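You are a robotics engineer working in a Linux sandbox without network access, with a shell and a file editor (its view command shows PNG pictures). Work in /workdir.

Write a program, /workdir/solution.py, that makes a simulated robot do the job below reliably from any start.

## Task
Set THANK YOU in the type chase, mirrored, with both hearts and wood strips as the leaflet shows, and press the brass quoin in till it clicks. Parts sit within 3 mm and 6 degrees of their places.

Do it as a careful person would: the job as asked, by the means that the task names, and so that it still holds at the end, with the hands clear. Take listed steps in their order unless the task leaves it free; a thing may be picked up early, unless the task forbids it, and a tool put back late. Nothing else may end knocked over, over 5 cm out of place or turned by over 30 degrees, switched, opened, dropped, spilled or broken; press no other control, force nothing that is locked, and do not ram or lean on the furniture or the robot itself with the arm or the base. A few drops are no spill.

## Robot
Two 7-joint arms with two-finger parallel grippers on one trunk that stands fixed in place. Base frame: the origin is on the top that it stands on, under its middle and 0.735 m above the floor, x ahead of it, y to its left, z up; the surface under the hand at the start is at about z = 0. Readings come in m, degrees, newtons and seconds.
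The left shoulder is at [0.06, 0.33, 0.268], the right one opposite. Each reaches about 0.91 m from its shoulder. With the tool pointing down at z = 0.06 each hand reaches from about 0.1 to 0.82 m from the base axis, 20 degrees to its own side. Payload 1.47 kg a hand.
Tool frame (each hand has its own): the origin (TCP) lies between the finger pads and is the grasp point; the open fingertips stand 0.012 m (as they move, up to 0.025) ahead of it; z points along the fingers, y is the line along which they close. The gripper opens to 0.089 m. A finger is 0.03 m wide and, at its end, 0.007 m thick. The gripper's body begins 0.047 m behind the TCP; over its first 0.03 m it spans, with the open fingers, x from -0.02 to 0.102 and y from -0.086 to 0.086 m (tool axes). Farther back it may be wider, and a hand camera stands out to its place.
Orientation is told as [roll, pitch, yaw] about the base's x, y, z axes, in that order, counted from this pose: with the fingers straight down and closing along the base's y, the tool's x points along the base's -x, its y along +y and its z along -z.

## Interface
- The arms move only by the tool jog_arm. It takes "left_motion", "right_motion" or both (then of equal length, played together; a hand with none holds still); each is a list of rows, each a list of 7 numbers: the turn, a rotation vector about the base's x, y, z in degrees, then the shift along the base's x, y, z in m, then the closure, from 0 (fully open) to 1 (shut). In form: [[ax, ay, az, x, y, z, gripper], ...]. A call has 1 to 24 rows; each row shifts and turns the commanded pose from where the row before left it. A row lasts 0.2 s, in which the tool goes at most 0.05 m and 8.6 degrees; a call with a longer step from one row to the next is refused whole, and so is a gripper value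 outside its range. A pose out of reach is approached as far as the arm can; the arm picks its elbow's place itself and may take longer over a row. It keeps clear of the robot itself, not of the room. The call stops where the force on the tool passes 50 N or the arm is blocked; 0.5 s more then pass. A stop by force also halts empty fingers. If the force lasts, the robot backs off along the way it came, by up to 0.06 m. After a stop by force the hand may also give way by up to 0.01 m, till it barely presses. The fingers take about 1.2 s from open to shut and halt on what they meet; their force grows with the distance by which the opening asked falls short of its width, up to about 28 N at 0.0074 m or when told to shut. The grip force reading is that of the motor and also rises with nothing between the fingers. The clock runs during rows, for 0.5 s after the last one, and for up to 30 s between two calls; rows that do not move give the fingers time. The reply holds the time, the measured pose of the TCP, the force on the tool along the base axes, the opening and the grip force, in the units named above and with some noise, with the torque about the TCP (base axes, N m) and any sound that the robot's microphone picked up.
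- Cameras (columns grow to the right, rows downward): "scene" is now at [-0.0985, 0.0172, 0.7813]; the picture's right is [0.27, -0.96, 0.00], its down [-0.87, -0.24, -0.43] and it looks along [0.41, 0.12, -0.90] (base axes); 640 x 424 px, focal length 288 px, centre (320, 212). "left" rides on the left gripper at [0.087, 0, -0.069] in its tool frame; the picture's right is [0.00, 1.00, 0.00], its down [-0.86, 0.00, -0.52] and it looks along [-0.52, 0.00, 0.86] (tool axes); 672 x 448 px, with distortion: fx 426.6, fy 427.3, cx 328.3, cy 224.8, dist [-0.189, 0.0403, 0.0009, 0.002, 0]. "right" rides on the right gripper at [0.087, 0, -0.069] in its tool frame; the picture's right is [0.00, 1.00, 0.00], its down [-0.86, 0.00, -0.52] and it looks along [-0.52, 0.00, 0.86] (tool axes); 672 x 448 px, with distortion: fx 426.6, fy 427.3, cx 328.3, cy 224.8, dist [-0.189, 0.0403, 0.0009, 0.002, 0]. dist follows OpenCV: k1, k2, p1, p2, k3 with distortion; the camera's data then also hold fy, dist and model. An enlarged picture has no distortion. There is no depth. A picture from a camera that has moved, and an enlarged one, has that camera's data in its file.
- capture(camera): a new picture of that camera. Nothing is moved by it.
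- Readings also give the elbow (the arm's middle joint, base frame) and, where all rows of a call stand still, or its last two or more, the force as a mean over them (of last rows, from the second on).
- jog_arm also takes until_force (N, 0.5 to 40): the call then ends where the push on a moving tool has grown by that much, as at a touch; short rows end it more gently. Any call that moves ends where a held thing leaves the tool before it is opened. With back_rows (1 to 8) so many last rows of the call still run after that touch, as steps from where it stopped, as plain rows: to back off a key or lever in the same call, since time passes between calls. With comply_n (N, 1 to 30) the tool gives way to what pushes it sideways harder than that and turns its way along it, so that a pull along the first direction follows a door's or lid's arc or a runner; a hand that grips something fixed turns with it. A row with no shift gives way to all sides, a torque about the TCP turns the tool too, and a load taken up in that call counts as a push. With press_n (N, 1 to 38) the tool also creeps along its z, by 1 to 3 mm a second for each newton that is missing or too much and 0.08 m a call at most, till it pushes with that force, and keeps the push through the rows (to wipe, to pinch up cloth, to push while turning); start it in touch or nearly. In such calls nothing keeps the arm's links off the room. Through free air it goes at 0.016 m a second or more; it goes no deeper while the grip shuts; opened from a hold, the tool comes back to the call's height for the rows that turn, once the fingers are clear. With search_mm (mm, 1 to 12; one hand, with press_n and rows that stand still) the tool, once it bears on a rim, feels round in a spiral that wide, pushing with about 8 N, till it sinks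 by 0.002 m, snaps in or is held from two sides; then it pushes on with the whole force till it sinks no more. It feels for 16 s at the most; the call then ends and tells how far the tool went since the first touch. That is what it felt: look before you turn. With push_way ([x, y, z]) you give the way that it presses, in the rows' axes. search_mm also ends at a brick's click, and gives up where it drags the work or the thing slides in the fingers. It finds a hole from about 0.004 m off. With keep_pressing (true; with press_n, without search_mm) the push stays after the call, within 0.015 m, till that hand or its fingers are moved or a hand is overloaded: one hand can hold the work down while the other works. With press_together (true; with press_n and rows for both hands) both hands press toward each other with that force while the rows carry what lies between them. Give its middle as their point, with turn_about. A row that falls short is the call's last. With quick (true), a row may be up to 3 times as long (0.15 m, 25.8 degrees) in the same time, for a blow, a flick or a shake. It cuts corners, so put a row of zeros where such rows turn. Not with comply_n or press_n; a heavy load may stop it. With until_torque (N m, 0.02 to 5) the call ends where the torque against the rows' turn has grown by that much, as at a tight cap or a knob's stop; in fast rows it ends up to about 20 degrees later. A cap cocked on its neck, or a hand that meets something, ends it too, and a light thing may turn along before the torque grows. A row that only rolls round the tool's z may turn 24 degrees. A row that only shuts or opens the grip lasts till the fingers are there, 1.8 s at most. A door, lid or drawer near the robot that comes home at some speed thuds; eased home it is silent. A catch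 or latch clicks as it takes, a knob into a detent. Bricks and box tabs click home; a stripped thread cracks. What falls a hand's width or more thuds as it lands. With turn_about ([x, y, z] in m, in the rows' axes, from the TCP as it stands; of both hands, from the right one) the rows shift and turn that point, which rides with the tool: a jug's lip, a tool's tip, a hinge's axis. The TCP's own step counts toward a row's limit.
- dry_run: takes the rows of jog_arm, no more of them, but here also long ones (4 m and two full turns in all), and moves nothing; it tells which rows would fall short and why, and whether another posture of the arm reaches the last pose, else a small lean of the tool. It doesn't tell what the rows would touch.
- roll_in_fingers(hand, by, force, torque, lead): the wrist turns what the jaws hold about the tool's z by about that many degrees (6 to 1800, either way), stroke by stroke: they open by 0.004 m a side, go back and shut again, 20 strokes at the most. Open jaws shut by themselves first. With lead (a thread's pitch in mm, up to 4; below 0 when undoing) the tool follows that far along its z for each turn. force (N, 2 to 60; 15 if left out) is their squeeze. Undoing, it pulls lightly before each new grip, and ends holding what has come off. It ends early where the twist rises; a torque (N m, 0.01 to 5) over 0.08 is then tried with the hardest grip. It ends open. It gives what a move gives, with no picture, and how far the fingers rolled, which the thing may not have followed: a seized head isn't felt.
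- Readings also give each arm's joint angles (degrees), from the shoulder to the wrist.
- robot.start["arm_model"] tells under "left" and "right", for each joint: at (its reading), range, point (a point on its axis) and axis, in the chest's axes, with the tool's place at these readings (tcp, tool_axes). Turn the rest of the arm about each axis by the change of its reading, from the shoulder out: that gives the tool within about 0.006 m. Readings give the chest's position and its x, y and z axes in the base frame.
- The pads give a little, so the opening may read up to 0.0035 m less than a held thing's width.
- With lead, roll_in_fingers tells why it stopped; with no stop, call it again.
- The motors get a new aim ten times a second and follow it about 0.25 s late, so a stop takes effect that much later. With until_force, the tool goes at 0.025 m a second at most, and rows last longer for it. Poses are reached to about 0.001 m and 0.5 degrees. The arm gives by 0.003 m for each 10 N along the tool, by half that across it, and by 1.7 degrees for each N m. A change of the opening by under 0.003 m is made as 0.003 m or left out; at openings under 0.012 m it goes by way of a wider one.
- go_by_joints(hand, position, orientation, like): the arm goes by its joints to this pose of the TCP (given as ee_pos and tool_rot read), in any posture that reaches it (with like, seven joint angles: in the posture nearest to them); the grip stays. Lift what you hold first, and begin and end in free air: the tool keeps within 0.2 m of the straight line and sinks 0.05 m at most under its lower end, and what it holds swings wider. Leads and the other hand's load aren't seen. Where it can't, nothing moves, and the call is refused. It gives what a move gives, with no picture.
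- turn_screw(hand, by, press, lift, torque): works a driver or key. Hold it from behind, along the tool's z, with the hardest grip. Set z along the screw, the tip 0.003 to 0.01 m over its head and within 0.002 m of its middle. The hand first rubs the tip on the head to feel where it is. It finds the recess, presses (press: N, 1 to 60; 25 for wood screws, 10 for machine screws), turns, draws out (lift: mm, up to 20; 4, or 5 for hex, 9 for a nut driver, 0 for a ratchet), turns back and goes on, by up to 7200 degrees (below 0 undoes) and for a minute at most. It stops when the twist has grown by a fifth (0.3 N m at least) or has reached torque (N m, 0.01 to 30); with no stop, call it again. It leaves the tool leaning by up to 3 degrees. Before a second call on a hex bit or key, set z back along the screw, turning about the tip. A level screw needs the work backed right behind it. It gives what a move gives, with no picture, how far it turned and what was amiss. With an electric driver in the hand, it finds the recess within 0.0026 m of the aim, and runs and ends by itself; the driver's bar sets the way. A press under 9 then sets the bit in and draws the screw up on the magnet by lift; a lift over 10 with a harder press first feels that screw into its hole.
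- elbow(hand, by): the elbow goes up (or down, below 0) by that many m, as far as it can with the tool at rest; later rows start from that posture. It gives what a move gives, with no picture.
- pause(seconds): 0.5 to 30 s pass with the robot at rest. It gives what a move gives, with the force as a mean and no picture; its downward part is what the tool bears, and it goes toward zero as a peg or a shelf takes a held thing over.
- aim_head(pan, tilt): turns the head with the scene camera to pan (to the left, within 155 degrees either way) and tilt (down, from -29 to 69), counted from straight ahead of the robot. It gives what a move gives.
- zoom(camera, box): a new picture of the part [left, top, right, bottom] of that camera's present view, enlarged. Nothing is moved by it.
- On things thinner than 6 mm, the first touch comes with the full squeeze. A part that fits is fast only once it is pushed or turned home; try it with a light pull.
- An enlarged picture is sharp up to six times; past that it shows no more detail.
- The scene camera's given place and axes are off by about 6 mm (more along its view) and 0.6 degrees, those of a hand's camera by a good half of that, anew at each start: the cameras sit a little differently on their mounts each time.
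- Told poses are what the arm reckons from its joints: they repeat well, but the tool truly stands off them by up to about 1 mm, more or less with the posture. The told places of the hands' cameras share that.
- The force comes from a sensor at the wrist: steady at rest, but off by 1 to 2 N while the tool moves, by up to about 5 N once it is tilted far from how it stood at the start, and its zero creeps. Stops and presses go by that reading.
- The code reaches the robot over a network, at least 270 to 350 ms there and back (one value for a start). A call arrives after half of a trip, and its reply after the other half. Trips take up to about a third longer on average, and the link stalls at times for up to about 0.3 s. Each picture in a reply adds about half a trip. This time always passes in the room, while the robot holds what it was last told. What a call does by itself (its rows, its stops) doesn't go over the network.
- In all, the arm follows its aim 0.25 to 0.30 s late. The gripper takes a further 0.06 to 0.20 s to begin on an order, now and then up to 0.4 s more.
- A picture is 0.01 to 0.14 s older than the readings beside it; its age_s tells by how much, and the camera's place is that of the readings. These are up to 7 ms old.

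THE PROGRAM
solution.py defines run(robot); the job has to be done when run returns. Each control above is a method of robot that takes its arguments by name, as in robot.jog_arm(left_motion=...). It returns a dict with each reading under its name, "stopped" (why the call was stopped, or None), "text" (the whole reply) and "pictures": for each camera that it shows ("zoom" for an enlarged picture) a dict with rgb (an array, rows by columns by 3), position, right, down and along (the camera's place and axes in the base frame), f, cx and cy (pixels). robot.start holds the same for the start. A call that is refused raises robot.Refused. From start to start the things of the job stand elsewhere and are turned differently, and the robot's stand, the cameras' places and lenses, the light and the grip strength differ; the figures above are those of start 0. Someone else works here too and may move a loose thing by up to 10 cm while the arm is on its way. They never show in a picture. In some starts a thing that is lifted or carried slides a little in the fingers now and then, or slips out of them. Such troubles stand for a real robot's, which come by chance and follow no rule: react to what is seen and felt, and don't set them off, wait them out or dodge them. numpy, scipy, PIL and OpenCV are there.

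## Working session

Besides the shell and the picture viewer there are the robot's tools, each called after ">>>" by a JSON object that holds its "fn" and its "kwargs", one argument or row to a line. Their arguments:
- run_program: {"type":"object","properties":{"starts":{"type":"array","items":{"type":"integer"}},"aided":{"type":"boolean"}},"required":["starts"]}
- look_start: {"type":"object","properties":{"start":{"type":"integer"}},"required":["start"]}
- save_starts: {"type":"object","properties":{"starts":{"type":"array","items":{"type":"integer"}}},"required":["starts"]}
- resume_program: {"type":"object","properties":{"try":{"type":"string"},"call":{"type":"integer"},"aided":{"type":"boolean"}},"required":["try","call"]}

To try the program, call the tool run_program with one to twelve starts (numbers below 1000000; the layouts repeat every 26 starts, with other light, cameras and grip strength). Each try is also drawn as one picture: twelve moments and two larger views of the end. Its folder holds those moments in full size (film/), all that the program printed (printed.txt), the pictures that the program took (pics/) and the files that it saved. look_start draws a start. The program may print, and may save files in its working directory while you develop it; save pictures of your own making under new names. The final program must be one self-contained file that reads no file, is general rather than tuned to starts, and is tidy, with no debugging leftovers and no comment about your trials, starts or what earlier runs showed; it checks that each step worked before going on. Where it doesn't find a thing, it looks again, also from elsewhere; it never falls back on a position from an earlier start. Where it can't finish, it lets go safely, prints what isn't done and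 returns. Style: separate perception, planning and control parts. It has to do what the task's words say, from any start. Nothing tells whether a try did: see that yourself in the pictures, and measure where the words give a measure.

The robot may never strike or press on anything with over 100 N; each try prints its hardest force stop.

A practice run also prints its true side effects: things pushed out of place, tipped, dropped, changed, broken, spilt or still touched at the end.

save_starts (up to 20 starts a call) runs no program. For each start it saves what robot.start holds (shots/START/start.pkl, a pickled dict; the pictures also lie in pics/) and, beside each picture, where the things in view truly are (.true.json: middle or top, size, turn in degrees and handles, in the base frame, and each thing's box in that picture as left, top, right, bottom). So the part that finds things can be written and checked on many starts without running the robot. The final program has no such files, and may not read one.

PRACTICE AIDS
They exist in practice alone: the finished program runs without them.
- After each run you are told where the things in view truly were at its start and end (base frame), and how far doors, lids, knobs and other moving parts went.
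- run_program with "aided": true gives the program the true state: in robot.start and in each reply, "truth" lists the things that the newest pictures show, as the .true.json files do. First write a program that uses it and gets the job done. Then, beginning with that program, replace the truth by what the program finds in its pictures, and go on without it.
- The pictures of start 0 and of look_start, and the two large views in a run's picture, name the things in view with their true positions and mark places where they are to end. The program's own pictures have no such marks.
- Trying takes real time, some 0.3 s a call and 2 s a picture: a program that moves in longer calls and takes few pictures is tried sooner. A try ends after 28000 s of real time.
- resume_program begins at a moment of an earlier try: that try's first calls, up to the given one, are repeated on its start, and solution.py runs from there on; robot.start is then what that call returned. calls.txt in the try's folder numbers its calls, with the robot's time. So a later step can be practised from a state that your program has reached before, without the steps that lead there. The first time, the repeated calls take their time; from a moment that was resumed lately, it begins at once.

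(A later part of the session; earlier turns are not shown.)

```bash
cd /workdir; cat src/40_arm.py src/41_look.py; cat dev/hook.py
```

```text
# =============================================================================
# Control: the robot
# =============================================================================

class Rig:
    """The robot's controls and its newest readings."""

    def __init__(self, robot):
        self.robot, self.readings = robot, robot.start

    def call(self, control, **arguments):
        try:
            reply = getattr(self.robot, control)(**arguments)
        except self.robot.Refused as refusal:
            raise Setback(f"{control} was refused: {refusal}") from refusal
        if "clock" in reply and "left_ee_pos" in reply:
            self.readings = reply
        return reply

    def picture(self, camera, box=None):
        reply = self.call("zoom", camera=camera, box=box) if box else self.call("capture", camera=camera)
        return reply["pictures"]["zoom" if box else camera]


class Arm:
    """One arm, with the pose and the opening that were last asked of it."""

    def __init__(self, rig, hand):
        self.rig, self.hand = rig, hand
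        self.aim, self.aimed_opening = self.pose, FULL_OPENING
        self.mount = HAND_CAMERA

    def reading(self, name):
        return self.rig.readings[f"{self.hand}_{name}"]

    @property
    def pose(self):
        return pose_of(self.reading("ee_pos"), *np.radians(self.reading("tool_rot"))[::-1]) @ TOOL_DOWN

    @property
    def posture(self):
        return np.radians(self.reading("joint angles")) * MIRROR[self.hand]

    @property
    def opening(self):
        return self.reading("grip_width")

    @property
    def fingers(self):
        return Thing(fingers_shape(self.opening), self.pose)

    @property
    def holds_something(self):
        return self.aimed_opening == 0 and self.opening > 6 * MM

    def look(self):
        return View(self.rig.picture(self.hand), self.pose @ self.mount)

    def play(self, step, count, **options):
        row = [*np.degrees(step[3:]), *step[:3], 1 - self.aimed_opening / FULL_OPENING]
        return self.rig.call("jog_arm", **{f"{self.hand}_motion": [list(map(float, row))] * count}, **options)

    def set_opening(self, opening):
        if opening != self.aimed_opening:
            self.aimed_opening = opening
            self.play(np.zeros(6), 1)

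    def jog(self, goal, stride=15 * MM, until_force=None):
        """Move straight to a pose; tell whether a touch ended the move."""
        start, shift = self.aim, goal[:3, 3] - self.aim[:3, 3]
        turn = Rotation.from_matrix(goal[:3, :3] @ start[:3, :3].T).as_rotvec()
        count = int(min(max(np.linalg.norm(shift) / stride, np.linalg.norm(turn) / (6 * DEG)), 23)) + 1
        options = {"until_force": until_force} if until_force else {}
        stopped = self.play(np.r_[shift, turn] / count, count, **options)["stopped"]
        self.aim = goal
        if not stopped and np.linalg.norm(self.pose[:3, 3] - goal[:3, 3]) < 4 * MM:
            return False
        if until_force and "as much as was asked" in (stopped or ""):
            share = (self.pose[:3, 3] - start[:3, 3]) @ shift / (shift @ shift)
            self.aim = pose_of(start[:3, 3] + share * shift) @ nudge(np.r_[0, 0, 0, share * turn]) @ pose_of(-start[:3, 3]) @ start
            return True
        return self.give_up(stopped or "it fell short")

    def give_up(self, reason):
        self.aim = self.pose
        raise (Slip if "left the tool" in reason else Setback)(f"the {self.hand} hand did not get there: {reason}")

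    def feel(self, shift, force, stride=2 * MM):
        """Move by a shift or up to a touch."""
        return self.jog(shifted(self.aim, *shift), stride, force)

    def lift(self, height):
        if height > 2 * MM:
            self.jog(shifted(self.aim, z=height))

    def press(self, force):
        """Press along the fingers for a moment; return the reply's text."""
        reply = self.play(np.zeros(6), 8, press_n=force)
        self.aim = self.pose
        return reply["text"]

    def follow(self, route):
        """Go through postures, in steps short enough to keep to the straight lines between them."""
        for goal in route:
            start = self.posture
            count = int((abs(goal - start) * LEVERS).max() / 0.35) + 1
            for posture in np.linspace(start, goal, count + 1)[1:]:
                pose = tool_pose(self.hand, posture)
                angles = Rotation.from_matrix((pose @ TOOL_DOWN)[:3, :3]).as_euler("xyz", degrees=True)
                stopped = self.rig.call("go_by_joints", hand=self.hand, position=pose[:3, 3].tolist(), orientation=angles.tolist(),
                                        like=(np.degrees(posture) * MIRROR[self.hand]).tolist())["stopped"]
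                self.aim = pose
                if stopped:
                    self.give_up(stopped)


# =============================================================================
# Control: getting about and looking
# =============================================================================

def zoom_box(view, point, half_width):
    """The part of a picture that shows so much to either side of a point."""
    half = half_width * view.focal[0] / ((point - view.eye) @ view.pose[:3, 2]) * view.size / view.size[0]
    middle = np.clip(view.project(point), half, view.size - half)
    return np.r_[middle - half, middle + half].tolist()


class Scout:
    """Moves the empty hands about and keeps the world up to date. One arm works while the other is parked."""

    def __init__(self, robot):
        self.rig, self.world = Rig(robot), World()
        self.planner = Planner(self.world)
        self.arms = {hand: Arm(self.rig, hand) for hand in HANDS}
        self.arm = self.arms["left"]
        self.scene_correction = np.eye(4)
        self.random = np.random.default_rng(0)

    @contextlib.contextmanager
    def attempt(self, hand, tool):
        """Have the planner avoid a pose of the tool if it leads to a setback."""
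        try:
            yield
        except Setback as setback:
            if not isinstance(setback, Slip):
                self.planner.letdowns.append((hand, tool))
            raise

    def travel(self, hand, posture, opening):
        """Bring an empty hand to a posture and an opening; it is never wider on the way."""
        if hand != self.arm.hand:
            self.park()
            self.arm = self.arms[hand]
        arm = self.arm
        arm.set_opening(min(opening, arm.aimed_opening))
        if abs((posture - arm.posture) * LEVERS).max() > 0.03 or abs(arm.pose - tool_pose(hand, posture)).max() > 0.01:
            route = self.planner.space(hand, arm.aimed_opening).route(arm.posture, posture)
            if not route:
                raise Setback(f"the {hand} arm finds no way")
            arm.follow(route)
        arm.set_opening(opening)

    def park(self):
        self.travel(self.arm.hand, PARKED[self.arm.hand], self.arm.aimed_opening)

    def park_both(self):
        """Take both arms out of the way, high above whatever stands on the table."""
        for arm in self.arms.values():
            arm.lift(0.35 - arm.pose[2, 3])
        waiting = sorted(self.arms.values(), key=lambda arm: -abs(arm.pose[1, 3]))
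        for arm in waiting * 2:
            space = Space(arm.hand, [], FULL_OPENING, (), self.arms[OTHER[arm.hand]].posture, ABOVE_LEAFLETS)
            route = arm in waiting and space.route(arm.posture, PARKED[arm.hand])
            if route:
                arm.follow(route)
                waiting.remove(arm)
        if waiting:
            raise Failure("the arms are in each other's way")

    def scene_view(self, picture):
        return View(picture, self.scene_correction @ told_camera(picture))

    def scene_pictures(self):
        """The whole scene, the table ahead, and enlarged pieces of it."""
        whole = self.rig.picture("scene")
        view = self.scene_view(whole)
        boxes = [zoom_box(view, np.array([x, y, 0]), 0.32) for x in (0.1, 0.42) for y in (0.25, -0.25)]
        return [whole] + [self.rig.picture("scene", box) for box in [[120, 0, 520, 265], *boxes]]

    def sightings(self, view, blockers=()):
        return detect(view, [*PARTS, CHASE], view.middle, 0.42, [*blockers, *self.world.stands], FROM_AFAR)

    def scene_sightings(self, pictures):
        return [thing for picture in pictures[1:] for thing in self.sightings(self.scene_view(picture))]

    def prepare(self):
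        """Calibrate the cameras, find the leaflets and take stock."""
        self.park_both()
        self.rig.call("aim_head", pan=0, tilt=62)
        pictures = self.scene_pictures()
        rough = self.scene_sightings(pictures)
        if not rough:
            raise Setback("none of the job's things is to be seen")
        middle = np.median([thing.pose[:2, 3] for thing in rough], axis=0)
        close = []
        for hand, arm in self.arms.items():
            outward = middle - SHOULDER[hand][:2]
            reach = np.clip(np.linalg.norm(outward) + 0.14, 0.36, 0.62)
            arm.follow([upright_posture(hand, np.arctan2(outward[1], outward[0]), reach, 0.33, 0)])
            picture = self.rig.picture(hand)
            arm.mount = hand_camera_mount(picture, FULL_OPENING)
            close += self.sightings(View(picture, arm.pose @ arm.mount), [arm.fingers])
            arm.follow([PARKED[hand]])
        self.scene_correction = camera_correction(told_camera(pictures[0]), rough, close)
        self.world.stands = find_stands(self.scene_view(pictures[1]))
        if not self.world.stands:
            raise Setback("the leaflet is not to be seen")
        self.take_stock(close + self.scene_sightings(pictures))

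    def take_stock(self, sightings):
        """Take stock, and look from elsewhere while something is missing."""
        world, known_before = self.world, self.world.loose
        world.take_stock(sightings, known_before)
        middle = world.chase.centre if world.chase else np.zeros(3)
        hands = sorted(HANDS, key=lambda hand: np.linalg.norm(SHOULDER[hand] - middle))
        for hand, bearing in itertools.product(hands, np.radians([110, 30, -45]) + self.random.uniform(-0.15, 0.15)):
            if not world.all_in_sight():
                self.travel(hand, upright_posture(hand, -MIRROR[hand][0] * bearing, 0.33, 0.33, 0), FULL_OPENING)
                sightings += self.sightings(self.arm.look(), [self.arm.fingers])
                world.take_stock(sightings, known_before)
        if not world.all_in_sight():
            raise Setback("some of the job's things are not to be seen")

    def survey(self):
        self.park()
        self.take_stock(self.scene_sightings(self.scene_pictures()))

    def views_of(self, place):
        """Look at a place from one side after another."""
        for hand, posture in self.planner.viewpoints(place, self.arm.hand, self.arm.posture):
            with self.attempt(hand, tool_pose(hand, posture)):
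                self.travel(hand, posture, FULL_OPENING)
            yield self.arm.look()

    def search(self, thing):
        """Look for a thing around the place where it was lost, and then all over the table."""
        world = self.world
        for view in itertools.islice(self.views_of(thing.centre), 4):
            blockers = [self.arm.fingers]
            if apart(thing.pose, world.chase.pose) < 0.15 and world.note_chase(view, blockers):
                world.review_open_line(view, blockers)
            if thing not in world.lost or thing is not world.chase and world.note_part(view, thing, blockers):
                return
        self.survey()


# ---- dev hooks ----
import pickle,time,traceback,re
np.set_printoptions(suppress=True,linewidth=200,precision=1)
SV=np.array([1e3]*3+[1/DEG]*3)
LOG=open('log.txt','w'); CTX={'n':0,'job':None}
def log(*a): print(*a,file=LOG,flush=True)
def f1(v): return '['+' '.join(f'{x:.1f}' for x in v)+']'
def wrap(cls,name,after=None,before=None):
    f=getattr(cls,name)
    def g(self,*a,**k):
        if before: before(self,*a,**k)
        r=f(self,*a,**k)
        if after: after(self,r,*a,**k)
        return r
    setattr(cls,name,g)
def _call(self,r,control,**k):
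    CTX['n']+=1; CTX['truth']=r.get('truth') or CTX.get('truth')
    for l in r['text'].split('\n'):
        if control in('jog_arm','go_by_joints') and not re.match(r'(clock|left_|right_|chest|head pan|\w+ joints allow|.*as much as was asked|$)',l): log('   !',CTX['n'],control,l[:260])
    if control=='go_by_joints':
        d=np.array(r[k['hand']+'_joint angles'])-k['like']
        if abs(d[[1,3,4,5,6]]).max()>8 or abs(d[0]+d[2])>8: log('   ! posture',CTX['n'],f1(k['like']),f1(d))
wrap(Rig,'call',_call)
def inchase(arm):
    w=CTX['job'].world
    return f1(apply(inverse(w.chase.pose),arm.pose[:3,3])*1e3) if w.chase else ''
def _feel(self,r,shift,force,stride=0): log('    feel',CTX['n'],f1(np.array(shift)*1e3),'T' if r else '-',inchase(self),self.reading('contact_force'))
wrap(Arm,'feel',_feel)
def _press(self,r,force): log('   press',CTX['n'],force,inchase(self),self.reading('contact_force'),'click' in r)
wrap(Arm,'press',_press)
def _init(self,r,robot): CTX['job']=self
wrap(Typesetter,'__init__',_init)
def _tr(self,t):
    g=t.goal
    log(t.part.shape.name,CTX['n'],f"{g.hand[0]} {t.cost:.1f} from {(t.part.centre*1e3).round().astype(int).tolist()} t{tilt_of(t.part.pose)/DEG:.0f}"+(f' to {(g.pose[:2,3]*1e3).round().astype(int).tolist()} t{tilt_of(g.pose)/DEG:.0f} lean {lean_of(t.part.pose@g.grip.tool)/DEG:.0f}' if not g.slot else ''))
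wrap(Typesetter,'pick_up',before=_tr)
_lh=locate_held
def locate_held(view,shape,tool,tip,fingers):
    r=_lh(view,shape,tool,tip,fingers); log('  held',CTX['n'],f1(as_vector(tip@inverse(tool)@r.pose)*SV),f'{r.support:.2f}'); return r
_ff=find_fallen
def find_fallen(view,part,things,blockers):
    r=_ff(view,part,things,blockers); log('  FALLEN',CTX['n'],part.shape.name,r and (f1(r.centre*1e3),round(yaw_of(r.pose)/DEG),round(tilt_of(r.pose)/DEG),round(r.support,2)),
      [(t['centre'],t['yaw'],t['tilt']) for t in CTX.get('truth') or [] if np.linalg.norm(np.array(t['centre'])-part.centre)<0.1 and (f'letter {part.shape.name.lower()} ' in t['name'] or len(part.shape.name)>1 and part.shape.name in t['name'])]); return r
def _seated(self,ok,view,slot,*a,**k):
    r=self.seated[slot]; o,t=misplacement(slot,r); log('  seated',CTX['n'],slot.shape.name,f1(o*1e3),f'{t/DEG:.1f} {r.support:.2f}' if ok else 'UNSEEN')
wrap(World,'note_seated',_seated)
_print=print
def print(*a,**k):
    if 'file' not in k: log('>>',CTX['n'],*a)
    else: _print(*a,**k)
def errs(w):
    E=[]
    for t in CTX['job'].rig.robot.start.get('truth') or []:
        m=[np.linalg.norm(p.pose[:2,3]-t['centre'][:2])*1e3 for p in w.loose+w.stands+[w.chase] if (p.shape.name in t['name'] and len(p.shape.name)>1) or f'letter {p.shape.name.lower()} ' in t['name']]
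        if m: E.append(f"{t['name'].replace('letter ','')[:6]}:{min(m):.0f}" if min(m)>3.5 else '.')
    return ''.join(E)
def _stock(self,r,parts,kb): log('stock',CTX['n'],'missing',[s.name for s in self.missing()],'stands',[f1([*s.pose[:2,3]*1e3,yaw_of(s.pose)/DEG]) for s in self.stands],' '.join(f'{p.shape.name}:{p.support:.2f}' for p in self.loose if p.support<0.9),'corr',f1(as_vector(CTX['job'].scene_correction)*SV),'err',errs(self))
wrap(World,'take_stock',_stock)
def _look(self,v):
    j=CTX['job']; w=j.world
    nm=lambda t:(t.shape.name,t.pose)
    pickle.dump(dict(rgb=(v.rgb*100).clip(0,255).astype(np.uint8),glare=v.glare>0,pose=v.pose,focal=v.focal,centre=v.centre,dist=v.distortion,tool=self.pose,opening=self.opening,truth=CTX.get('truth'),
       chase=w.chase.pose if w.chase else np.eye(4),stands=[s.pose for s in w.stands],loose=[nm(t) for t in w.loose],lost=[w.lost.get(t) for t in w.loose],held=j.held and nm(j.in_hand()),seated=[nm(w.in_chase(t)) for t in w.seated.values()]),open(f"v{CTX['n']:03d}.pkl",'wb'))
wrap(Arm,'look',_look)
_run=run
def run(robot):
    t0=time.process_time()
    try: _run(robot)
    except Exception as e: log('CRASH',repr(e),[(f.name,f.lineno) for f in traceback.extract_tb(e.__traceback__) if f.name!='g']); _print('CRASH',repr(e)[:150])
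    log('cpu',round(time.process_time()-t0),'calls',CTX['n'])
```

```bash
cd /workdir; cat src/00_head.py src/10_models.py src/20_see.py
```

```text
"""Set THANK YOU in the type chase and lock it with the quoin.

The program has four parts:
  models      shapes of the parts and the leaflet's layout
  perception  finds things in pictures by fitting those shapes
  planning    kinematics, clearances, paths and grasps
  control     arm motions and the steps of the job

Lengths are in metres, angles in radians and poses are 4 x 4 matrices.
"""
import contextlib
import functools
import itertools
from dataclasses import dataclass

import cv2
import numpy as np
from scipy.optimize import least_squares
from scipy.sparse.csgraph import dijkstra
from scipy.spatial import ConvexHull
from scipy.spatial.distance import cdist
from scipy.spatial.transform import Rotation

MM = 0.001
DEG = np.pi / 180
HANDS = ("left", "right")
OTHER = {"left": "right", "right": "left"}


class Setback(Exception):
    """A step did not work; it may be tried again."""


class Slip(Setback):
    """A part has left the fingers."""


class Failure(Exception):
    """The job cannot go on."""


def pose_of(xyz=(0, 0, 0), yaw=0.0, pitch=0.0, roll=0.0):
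    pose = np.eye(4)
    pose[:3, :3] = Rotation.from_euler("xyz", [roll, pitch, yaw]).as_matrix()
    pose[:3, 3] = xyz
    return pose


def nudge(vector):
    """The pose for a shift (first three numbers) and a rotation vector."""
    pose = np.eye(4)
    pose[:3, :3] = Rotation.from_rotvec(vector[3:]).as_matrix()
    pose[:3, 3] = vector[:3]
    return pose


def as_vector(pose):
    return np.r_[pose[:3, 3], Rotation.from_matrix(pose[:3, :3]).as_rotvec()]


def inverse(pose):
    return np.linalg.inv(pose)


def shifted(pose, x=0.0, y=0.0, z=0.0):
    """The pose moved along the axes of the frame that it is given in."""
    return pose_of((x, y, z)) @ pose


def apply(pose, points):
    return np.asarray(points) @ pose[:3, :3].T + pose[:3, 3]


def yaw_of(pose):
    return np.arctan2(pose[1, 0], pose[0, 0])


def tilt_of(pose):
    return np.arccos(np.clip(pose[2, 2], -1, 1))


def level(pose, height=0.0):
    """The nearest pose that lies flat at that height."""
    return pose_of((*pose[:2, 3], height), yaw_of(pose))


def apart(a, b):
    """Horizontal distance between two poses."""
    return np.linalg.norm(a[:2, 3] - b[:2, 3])


def unit(vectors):
    return vectors / (np.linalg.norm(vectors, axis=-1, keepdims=True) + 1e-12)


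# =============================================================================
# Models
# =============================================================================

# A tint weighs red, green and blue so that the sum is about 1 higher on a material than beside it.
ANY_TINT = (0, 0, 0)
WOOD_TINT = (3.3, 0, -3.3)
INK_TINT = (0, -3.3, 2)
GREEN_TINT = (-8, 7.6, 0)
BLACK_TINT = (-0.7, -0.7, -0.7)


def block_of(x, y, z):
    """Corners of a box from its ranges along the three axes."""
    return np.array(list(itertools.product(x, y, z)), float)


def both(half):
    return -half, half


def faces_of(corners):
    """Planes (normal, offset) of the convex solid with these corners."""
    planes = ConvexHull(corners).equations
    return planes[np.unique(planes.round(6), axis=0, return_index=True)[1]]


def solid_edges(corners):
    """Edges of a convex solid as (start, end, one face's normal, the other's)."""
    hull = ConvexHull(corners)
    normals = hull.equations[:, :3]
    return [(*corners[np.delete(hull.simplices[face], k)], normals[face], normals[other])
            for face, others in enumerate(hull.neighbors) for k, other in enumerate(others)
            if face < other and normals[face] @ normals[other] < 0.9999]


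def relief_edges(outline, bottom, top):
    """Edges of a raised letter whose outline runs clockwise."""
    edges = []
    for a, b in zip(outline, np.roll(outline, -1, axis=0)):
        side = unit(np.array([a[1] - b[1], b[0] - a[0], 0]))
        edges += [(np.r_[a, z], np.r_[b, z], side, np.array([0, 0, up])) for z, up in ((bottom, -1), (top, 1))]
    return edges


class Shape:
    """A rigid thing, made of convex solids, with its origin in the middle of its foot.

    Its edges are kept as rows of sample points. One shows as an outline where
    one of its two faces is turned to the camera and the other away from it.
    """

    def __init__(self, name, solids, tint, spacing, glyph=(), reversible=True):
        self.name, self.glyph, self.reversible = name, glyph, reversible
        self.solids = [faces_of(corners) for corners in solids]
        self.corners = np.vstack(solids)
        self.size = np.ptp(self.corners, axis=0)
        edges = [(*edge, tint) for corners in solids for edge in solid_edges(corners)]
        for outline in glyph:
            edges += [(*edge, INK_TINT) for edge in relief_edges(outline, self.size[2], self.size[2] + RELIEF)]
        samples = []
        for start, end, *rest in edges:
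            count = max(1, int(np.linalg.norm(end - start) / spacing))
            samples += [(point, unit(end - start), *rest) for point in np.linspace(start, end, count + 2)[1:-1]]
        self.samples = np.array(samples, float)

    def inked(self, points):
        """Which points on the shape belong to its letter."""
        cell, half = 0.5 * MM, 50
        outlines = [(outline / cell + half).round().astype(np.int32) for outline in self.glyph]
        canvas = cv2.fillPoly(np.zeros((2 * half, 2 * half), np.uint8), outlines, 1)
        column, row = (points[:, :2] / cell + half).round().clip(0, 2 * half - 1).astype(int).T
        return (canvas[row, column] > 0) & (points[:, 2] > self.size[2] - cell)

    def skin(self, spacing):
        """Patches all over the shape's box: their middles, and their normals scaled to their areas."""
        counts = np.ceil(self.size / spacing)
        cell = self.size / counts
        ticks = [(np.arange(count) + 0.5) * step - size / 2 for count, step, size in zip(counts, cell, self.size)]
        middles, normals = [], []
        for axis, side in itertools.product(range(3), (1, -1)):
            face = block_of(*[[side * self.size[k] / 2] if k == axis else ticks[k] for k in range(3)])
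            middles.append(face + [0, 0, self.size[2] / 2])
            normals.append(np.tile(side * np.eye(3)[axis] * cell.prod() / cell[axis], (len(face), 1)))
        return np.vstack(middles), np.vstack(normals)


@dataclass(eq=False)
class Thing:
    shape: Shape
    pose: np.ndarray
    support: float = 1.0    # share of its outline that a picture bore out

    def distances(self, points):
        """At least how far points are from the thing."""
        local = apply(inverse(self.pose), points)
        return np.min([(local @ faces[:, :3].T + faces[:, 3]).max(-1) for faces in self.shape.solids], axis=0)

    @property
    def corners(self):
        return apply(self.pose, self.shape.corners)

    @property
    def centre(self):
        return apply(self.pose, [0, 0, self.shape.size[2] / 2])

    @property
    def bottom(self):
        return self.corners[:, 2].min()

    @property
    def top(self):
        return self.corners[:, 2].max() + (RELIEF if self.shape.glyph else 0)

    def likenesses(self):
        """The poses in which the thing looks as it does now."""
        return [self.pose, self.pose @ pose_of(yaw=np.pi)] if self.shape.reversible else [self.pose]


def mirrored(right_half):
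    return list(right_half) + [(-x, y) for x, y in right_half[::-1] if x > 1e-6]


def fourfold(quarter):
    return mirrored(list(quarter) + [(x, -y) for x, y in quarter[::-1]])


def arc(half_width, rise, base):
    return [(half_width * np.sin(a), base + rise * np.cos(a)) for a in np.linspace(0, np.pi / 2, 7)]


def type_block(name, width, outlines, reversible=False):
    body = block_of(both(width / 2), both(BLOCK_LENGTH / 2 / MM), (0, 20)) * MM
    return Shape(name, [body], WOOD_TINT, 1.5 * MM, [np.array(o) * MM for o in outlines], reversible)


def chase_solids():
    wall = [(0, 0), (0, 18), (12.5, 18), (14, 15), (14, 8)]
    solids = []
    for side in (1, -1):
        solids.append([(side * (87 - inset), end * (83.5 - inset), z) for inset, z in wall for end in (1, -1)])
        solids.append([(end * (87 - inset), side * (83.5 - inset), z) for inset, z in wall for end in (1, -1)])
        solids.append([(side * x, y, z) for y in (-69.5, -55.5)
                       for x, z in ((24.6, 8), (24.6, 9), (26.6, 13), (32.9, 13), (32.9, 8))])
    return [np.array(solid) * MM for solid in solids]


def stand_solids():
    """A leaflet's leaning board, its foot plate and the two gussets between them."""
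    board = [(-96.5, 1), (55, 265), (57, 264), (-94.5, 0)]
    plate = [(-94, 0), (-94, 2), (96.5, 2), (96.5, 0)]
    gusset = [(-93, 2), (26, 210), (84, 2)]
    prisms = [(board, both(210)), (plate, both(210)), (gusset, (-121, -119)), (gusset, (119, 121))]
    return [np.array([(x, y, z) for x in ends for y, z in side]) * MM for side, ends in prisms]


def fingertip(opening):
    """How far the fingertips stand ahead of the TCP; they move on an arc."""
    return np.sqrt(0.0549 ** 2 - (opening / 2 - 0.009) ** 2) - 0.030


def fingers_shape(opening):
    """Both fingers in the tool frame: each a pad, a plate and a rib behind it."""
    layers = [(14.6, 0, 2, 1, 38, 2.6), (16, 2, 6.9, 0, 40, 3.4), (7.7, 6.9, 14, 10.4, 55, 1)]
    solids = []
    for (half, inner, outer, short, length, radius), side in itertools.product(layers, (1, -1)):
        corner = [(half - radius + x, y - short) for x, y in arc(radius, radius, -radius)[::2]]
        outline = mirrored(corner + [(half, -length)])
        solid = np.array([(x, y, z) for x, z in outline for y in (inner, outer)]) * MM
        solids.append((solid + [0, opening / 2, fingertip(opening)]) * [1, side, 1])
    return Shape("fingers", solids, BLACK_TINT, 1.0 * MM)


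RELIEF = 2.5 * MM
BLOCK_LENGTH = 42 * MM
CHASE_FLOOR = 8 * MM
CHASE_RIM = 18 * MM
CHASE_INSIDE = np.array([146, 139]) * MM

BLOCKS = {shape.name: shape for shape in (
    type_block("T", 26, [mirrored([(11.1, 19.1), (11.1, 12.8), (3.15, 12.8), (3.15, -19.1)])]),
    type_block("H", 29, [fourfold([(6.3, 3.1), (6.3, 19.1), (12.5, 19.1)])], reversible=True),
    type_block("A", 32, [mirrored([(4.3, 19.1), (14.2, -19.1), (7.7, -19.1), (5.8, -11.7)]),
                         [(0, 10.4), (-4.2, -5.3), (4.2, -5.3)]]),
    type_block("N", 30, [[(-13.1, 19.1), (-6.8, 19.1), (-6.8, -6.3), (6.4, 19.1), (13.1, 19.1), (13.1, -19.1),
                          (6.8, -19.1), (6.8, 6.3), (-6.4, -19.1), (-13.1, -19.1)]], reversible=True),
    type_block("K", 28, [[(5.7, 19.1), (12.1, 19.1), (12.1, -19.1), (5.7, -19.1), (5.7, -7.7), (-5.6, -19.1),
                          (-12.6, -19.1), (-1.3, 2.7), (-12.3, 19.1), (-4.6, 19.1), (5.7, 3.6)]]),
    type_block("Y", 31, [mirrored([(0, 5.8), (6.9, 19.1), (14, 19.1), (3.1, -1.8), (3.1, -19.1)])]),
    type_block("O", 33, [fourfold(arc(14.6, 13.8, 5.3)), fourfold(arc(8.2, 7.7, 5.1))[::-1]], reversible=True),
    type_block("U", 29, [mirrored(arc(6.3, -6, -6.9) + [(6.3, 19.1), (12.6, 19.1)] + arc(12.6, -12.1, -7.1)[::-1])]),
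    type_block("heart", 26, [mirrored([(0, 7.5), (2, 11), (5.1, 12.3), (8.2, 11.5), (10.4, 8.8), (11.1, 5.2),
                                       (10.1, 1.4), (7.4, -2.4), (2.6, -7.4), (0, -11.4)])]),
)}
STRIP = Shape("strip", [block_of(both(72), both(7), (0, 12)) * MM], WOOD_TINT, 1.5 * MM)
QUOIN = Shape("quoin", [np.vstack([block_of(both(24), both(13), (5, 16)),
                                   block_of(both(24), both(10.5), [0])]) * MM], ANY_TINT, 1.0 * MM)
PARTS = [*BLOCKS.values(), STRIP, QUOIN]
CHASE = Shape("chase", chase_solids(), GREEN_TINT, 2.5 * MM, reversible=False)
STAND = Shape("leaflet", stand_solids(), ANY_TINT, 8 * MM, reversible=False)


def leaflet_layout():
    """The parts in the order of the leaflet, posed in the chase, whose lugs lie toward -y.

    Type is set mirrored, so each line begins at the right wall.
    """
    slots, back = [], CHASE_INSIDE[1] / 2
    for line in (("T", "H", "A", "N", "K"), ("heart", "Y", "O", "U", "heart")):
        right = CHASE_INSIDE[0] / 2
        for name in line:
            width = BLOCKS[name].size[0]
            slots.append(Thing(BLOCKS[name], pose_of((right - width / 2, back - BLOCK_LENGTH / 2, CHASE_FLOOR))))
            right -= width
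        back -= BLOCK_LENGTH + STRIP.size[1]
        slots.append(Thing(STRIP, pose_of((0, back + STRIP.size[1] / 2, CHASE_FLOOR))))
    return slots + [Thing(QUOIN, pose_of((0, (back - CHASE_INSIDE[1] / 2) / 2, CHASE_FLOOR)))]


SLOTS = leaflet_layout()


# =============================================================================
# Perception: pictures and the fitting of shapes
# =============================================================================

def told_camera(picture):
    pose = pose_of(picture["position"])
    pose[:3, :3] = Rotation.from_matrix(np.c_[picture["right"], picture["down"], picture["along"]]).as_matrix()
    return pose


class View:
    """A picture, scaled so that the grey of the table is 1, with its camera."""

    def __init__(self, picture, camera_pose):
        self.pose = camera_pose
        self.focal = np.array([picture["f"], picture.get("fy", picture["f"])])
        self.centre = np.array([picture["cx"], picture["cy"]]) - 0.5
        self.distortion = np.array(picture.get("dist", np.zeros(5)))
        rgb = picture["rgb"].astype(np.float32)
        self.glare = (rgb.min(-1) > 238).astype(np.float32)
        self.rgb = self.evenly_lit(rgb / self.grey_of(rgb))
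        self.size = np.array(rgb.shape[1::-1])

    @staticmethod
    def grey_of(rgb):
        colours = cv2.resize(rgb, None, fx=0.2, fy=0.2, interpolation=cv2.INTER_AREA).reshape(-1, 3) + 1
        colours = colours[(colours[:, 1] > 55) & (colours.max(1) < 248)]
        if len(colours) < 50:
            return np.float32(128)
        chroma = np.diff(np.log(colours), axis=1)
        typical = np.array([-0.02, -0.04])
        for width in (0.16, 0.08):
            offness = abs(chroma - typical).max(1)
            grey = offness <= max(width, np.percentile(offness, 3))
            typical = np.median(chroma[grey], axis=0)
        ratios = np.exp([-typical[0], 0, typical[1]])
        return (ratios * np.median(colours[grey, 1])).astype(np.float32)

    @staticmethod
    def evenly_lit(rgb):
        """The picture without broad shadows, which show on whatever is grey."""
        small = cv2.resize(rgb, None, fx=0.125, fy=0.125, interpolation=cv2.INTER_AREA)
        grey = ((np.ptp(small, axis=-1) < 0.1 * small[..., 1]) & (small[..., 1] > 0.33)).astype(np.float32)
        total, weight = (cv2.GaussianBlur(image, (0, 0), 3) + 0.01 for image in (grey * small[..., 1], grey))
        return rgb / cv2.resize((total / weight).clip(max=1), rgb.shape[1::-1])[..., None]

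    @property
    def eye(self):
        return self.pose[:3, 3]

    def project(self, points):
        local = (points - self.eye) @ self.pose[:3, :3]
        depth = np.maximum(local[..., 2], 1e-4)
        x, y = local[..., 0] / depth, local[..., 1] / depth
        k1, k2, p1, p2 = self.distortion[:4]
        r2 = np.minimum(x * x + y * y, 2.5)
        gain = 1 + k1 * r2 + k2 * r2 * r2
        skew = 2 * (p1 * y + p2 * x).clip(-0.01, 0.01)
        return np.stack([x * (gain + skew) + p2 * r2, y * (gain + skew) + p1 * r2], -1) * self.focal + self.centre

    def shows(self, pixels, border=4):
        return ((pixels >= border) & (pixels <= self.size - 1 - border)).all(-1)

    def plane_points(self, pixels, height):
        """Where the rays of an undistorted picture meet a level plane."""
        rays = np.c_[(pixels - self.centre) / self.focal, np.ones(len(pixels))] @ self.pose[:3, :3].T
        return self.eye + rays * ((height - self.eye[2]) / np.minimum(rays[:, 2:], -1e-3))

    @property
    def middle(self):
        """The place on the table that the camera looks at."""
        return self.plane_points(self.centre[None], 0)[0]

    def steps(self, blur):
        """The change of colour across an edge of about that blur, along columns and rows."""
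        smooth = cv2.GaussianBlur(self.rgb, (0, 0), blur)
        gain = 2.5 * np.hypot(blur, 0.8) / 8
        return np.stack([cv2.Sobel(smooth, -1, *order, scale=gain) for order in ((1, 0), (0, 1))], 2)


def sample(image, pixels):
    pixels = pixels.astype(np.float32)
    return cv2.remap(image, pixels[..., 0], pixels[..., 1], cv2.INTER_LINEAR, borderMode=cv2.BORDER_REPLICATE)


def ray_lengths(starts, rays, thing):
    """After what share of its length each ray meets the thing; infinite where it misses."""
    into = inverse(thing.pose)
    starts, rays = apply(into, starts), rays @ into[:3, :3].T
    lengths = np.inf
    for faces in thing.shape.solids:
        rate = rays @ faces[:, :3].T
        crossing = -(starts @ faces[:, :3].T + faces[:, 3] + 0.1 * MM) / np.where(rate == 0, 1e-12, rate)
        enter, leave = np.where(rate < 0, crossing, 0).max(-1), np.where(rate < 0, np.inf, crossing).min(-1)
        lengths = np.minimum(lengths, np.where(enter < leave, enter, np.inf))
    return lengths


def hidden(points, eye, things):
    """Which points have one of the things between themselves and the eye."""
    covered = np.zeros(points.shape[:-1], bool)
    for thing in things:
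        covered |= ray_lengths(points, eye - points, thing) < 1
    return covered


class Outline:
    """The points of a thing's outline that a view shows, with their outward directions."""

    def __init__(self, view, thing, blockers):
        point, tangent, face, other_face, tint = thing.shape.samples.swapaxes(0, 1)
        sight = apply(inverse(thing.pose), view.eye) - point
        shown, other_shown = (face * sight).sum(1) > 0, (other_face * sight).sum(1) > 0
        inked = (tint == INK_TINT).all(1)
        on_top = (shown & (face[:, 2] > 0.99)) | (other_shown & (other_face[:, 2] > 0.99))
        crease = on_top & shown & other_shown & ~inked
        keep = np.flatnonzero((shown != other_shown) | crease)
        outward = unit(face + other_face) * np.where(crease[:, None], [1, 1, 0], 1)
        beside = point + 0.3 * MM * unit(face + other_face) - 0.05 * unit(sight) * ~crease[:, None]
        keep = keep[inked[keep] | ~hidden(apply(thing.pose, beside[keep]), view.eye, [thing])]
        whole = max(len(keep), 1)
        placed = apply(thing.pose, point[keep])
        keep = keep[view.shows(view.project(placed)) & ~hidden(placed, view.eye, blockers)]
        self.share = len(keep) / whole
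        self.points, self.tints = point[keep], tint[keep]
        self.crease, self.on_side = crease[keep], ~(on_top | inked)[keep]
        self.pixels = view.project(apply(thing.pose, self.points))

        def moved(pose, shift=0):
            return (view.project(apply(pose, self.points + shift)) - self.pixels) / 1e-5

        self.along = unit(moved(thing.pose, 1e-5 * tangent[keep]))
        across = self.along[:, ::-1] * [-1, 1]
        outward = moved(thing.pose, 1e-5 * outward[keep])
        self.across = across * np.sign((across * outward).sum(1, keepdims=True))
        self.motion = np.stack([moved(thing.pose @ nudge(1e-5 * axis)) for axis in np.eye(6)], -1)

    def contrast(self, steps, rows=slice(None)):
        """How well colour steps (... x points x 3) in the outward direction suit the materials."""
        tints = self.tints[rows]
        return np.where(tints.any(1), -(steps * tints).sum(-1), 3 * np.linalg.norm(steps, axis=-1))

    def support(self, confirmed):
        """The share that is confirmed. A side face shows by its foot or, if it is dark, by its top."""
        sides = min(confirmed[self.crease | self.on_side].sum(), self.on_side.sum())
        return (confirmed[~(self.crease | self.on_side)].sum() + sides) / max((~self.crease).sum(), 1)

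    def nearest_edges(self, image, span):
        """For each point, the outward distance in pixels to the likeliest edge, and its contrast."""
        offsets = np.arange(-span - 1.5, span + 1.6, 0.5)
        line = self.pixels + offsets[:, None, None] * self.across
        colours = sum(sample(image, line + k * self.along) for k in (-1.5, 0, 1.5)) / 3
        contrast = self.contrast(1.5 * (colours[4:] - colours[:-4]))
        before, here, after = contrast[:-2], contrast[1:-1], contrast[2:]
        offsets = offsets[3:-3]
        merit = here.clip(0) * (here >= before) * (here > after) * np.exp(-(offsets[:, None] / span) ** 2)
        best = merit.argmax(0), np.arange(len(self.pixels))
        bend = np.minimum(before[best] - 2 * here[best] + after[best], -1e-9)
        found = merit[best] > 0
        return found * (offsets[best[0]] + 0.25 * (before[best] - after[best]) / bend), found * here[best]


TRIALS = np.random.default_rng(0).uniform(-1, 1, (2000, 6)) * (np.arange(2000) > 0)[:, None]


def align(view, thing, spread, blockers):
    """The pose within the spread that puts the outline best on the picture's edges."""
    pose = thing.pose
    while True:
        outline = Outline(view, Thing(thing.shape, pose), blockers)
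        if len(outline.pixels) < 12:
            return pose
        rows = slice(0, None, 1 + len(outline.pixels) // 150)
        reach = np.linalg.norm(outline.motion * spread, axis=1).mean(0).max()
        if reach < 2.5:
            return pose
        pixels = outline.pixels[rows] + np.einsum("nij,tj->tni", outline.motion[rows], TRIALS * spread)
        pixels = pixels.round().clip(0, view.size - 1).astype(int)
        steps = view.steps(max(0.8, reach / 10))[pixels[..., 1], pixels[..., 0]]
        contrast = outline.contrast(np.einsum("tnic,ni->tnc", steps, outline.across[rows]), rows).clip(0)
        pose = pose @ nudge(TRIALS[(contrast / (contrast + 0.4)).mean(1).argmax()] * spread)
        spread = spread * 0.3


def locate(view, guess, spread, blockers=()):
    """Fit a thing to a picture. The spread bounds the guess's error along and about its own axes."""
    spread = np.asarray(spread, float)
    pose = align(view, guess, spread, blockers)
    image = cv2.GaussianBlur(view.rgb, (0, 0), 0.7)
    support = 0.0
    for span in (4, 3, 2, 2):
        outline = Outline(view, Thing(guess.shape, pose), blockers)
        if len(outline.pixels) < 12 or outline.share < 0.2:
            return Thing(guess.shape, pose, 0.0)
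        offsets, contrast = outline.nearest_edges(image, span)
        slopes = np.einsum("ni,nij->nj", outline.across, outline.motion)
        strayed = as_vector(inverse(guess.pose) @ pose)
        step = np.zeros(6)
        for _ in range(4):
            weights = (contrast / 0.5).clip(0, 1) ** 2 / (1 + ((offsets - slopes @ step) / (0.25 * span)) ** 2) / 4
            normal = (slopes.T * weights) @ slopes + np.diag(4 / spread ** 2)
            step = np.linalg.solve(normal, (slopes.T * weights) @ offsets - 4 * strayed / spread ** 2)
        pose = pose @ nudge(step)
        support = outline.support((contrast > 0.15) & (abs(offsets - slopes @ step) < 1.0))
    return Thing(guess.shape, pose, support)
```

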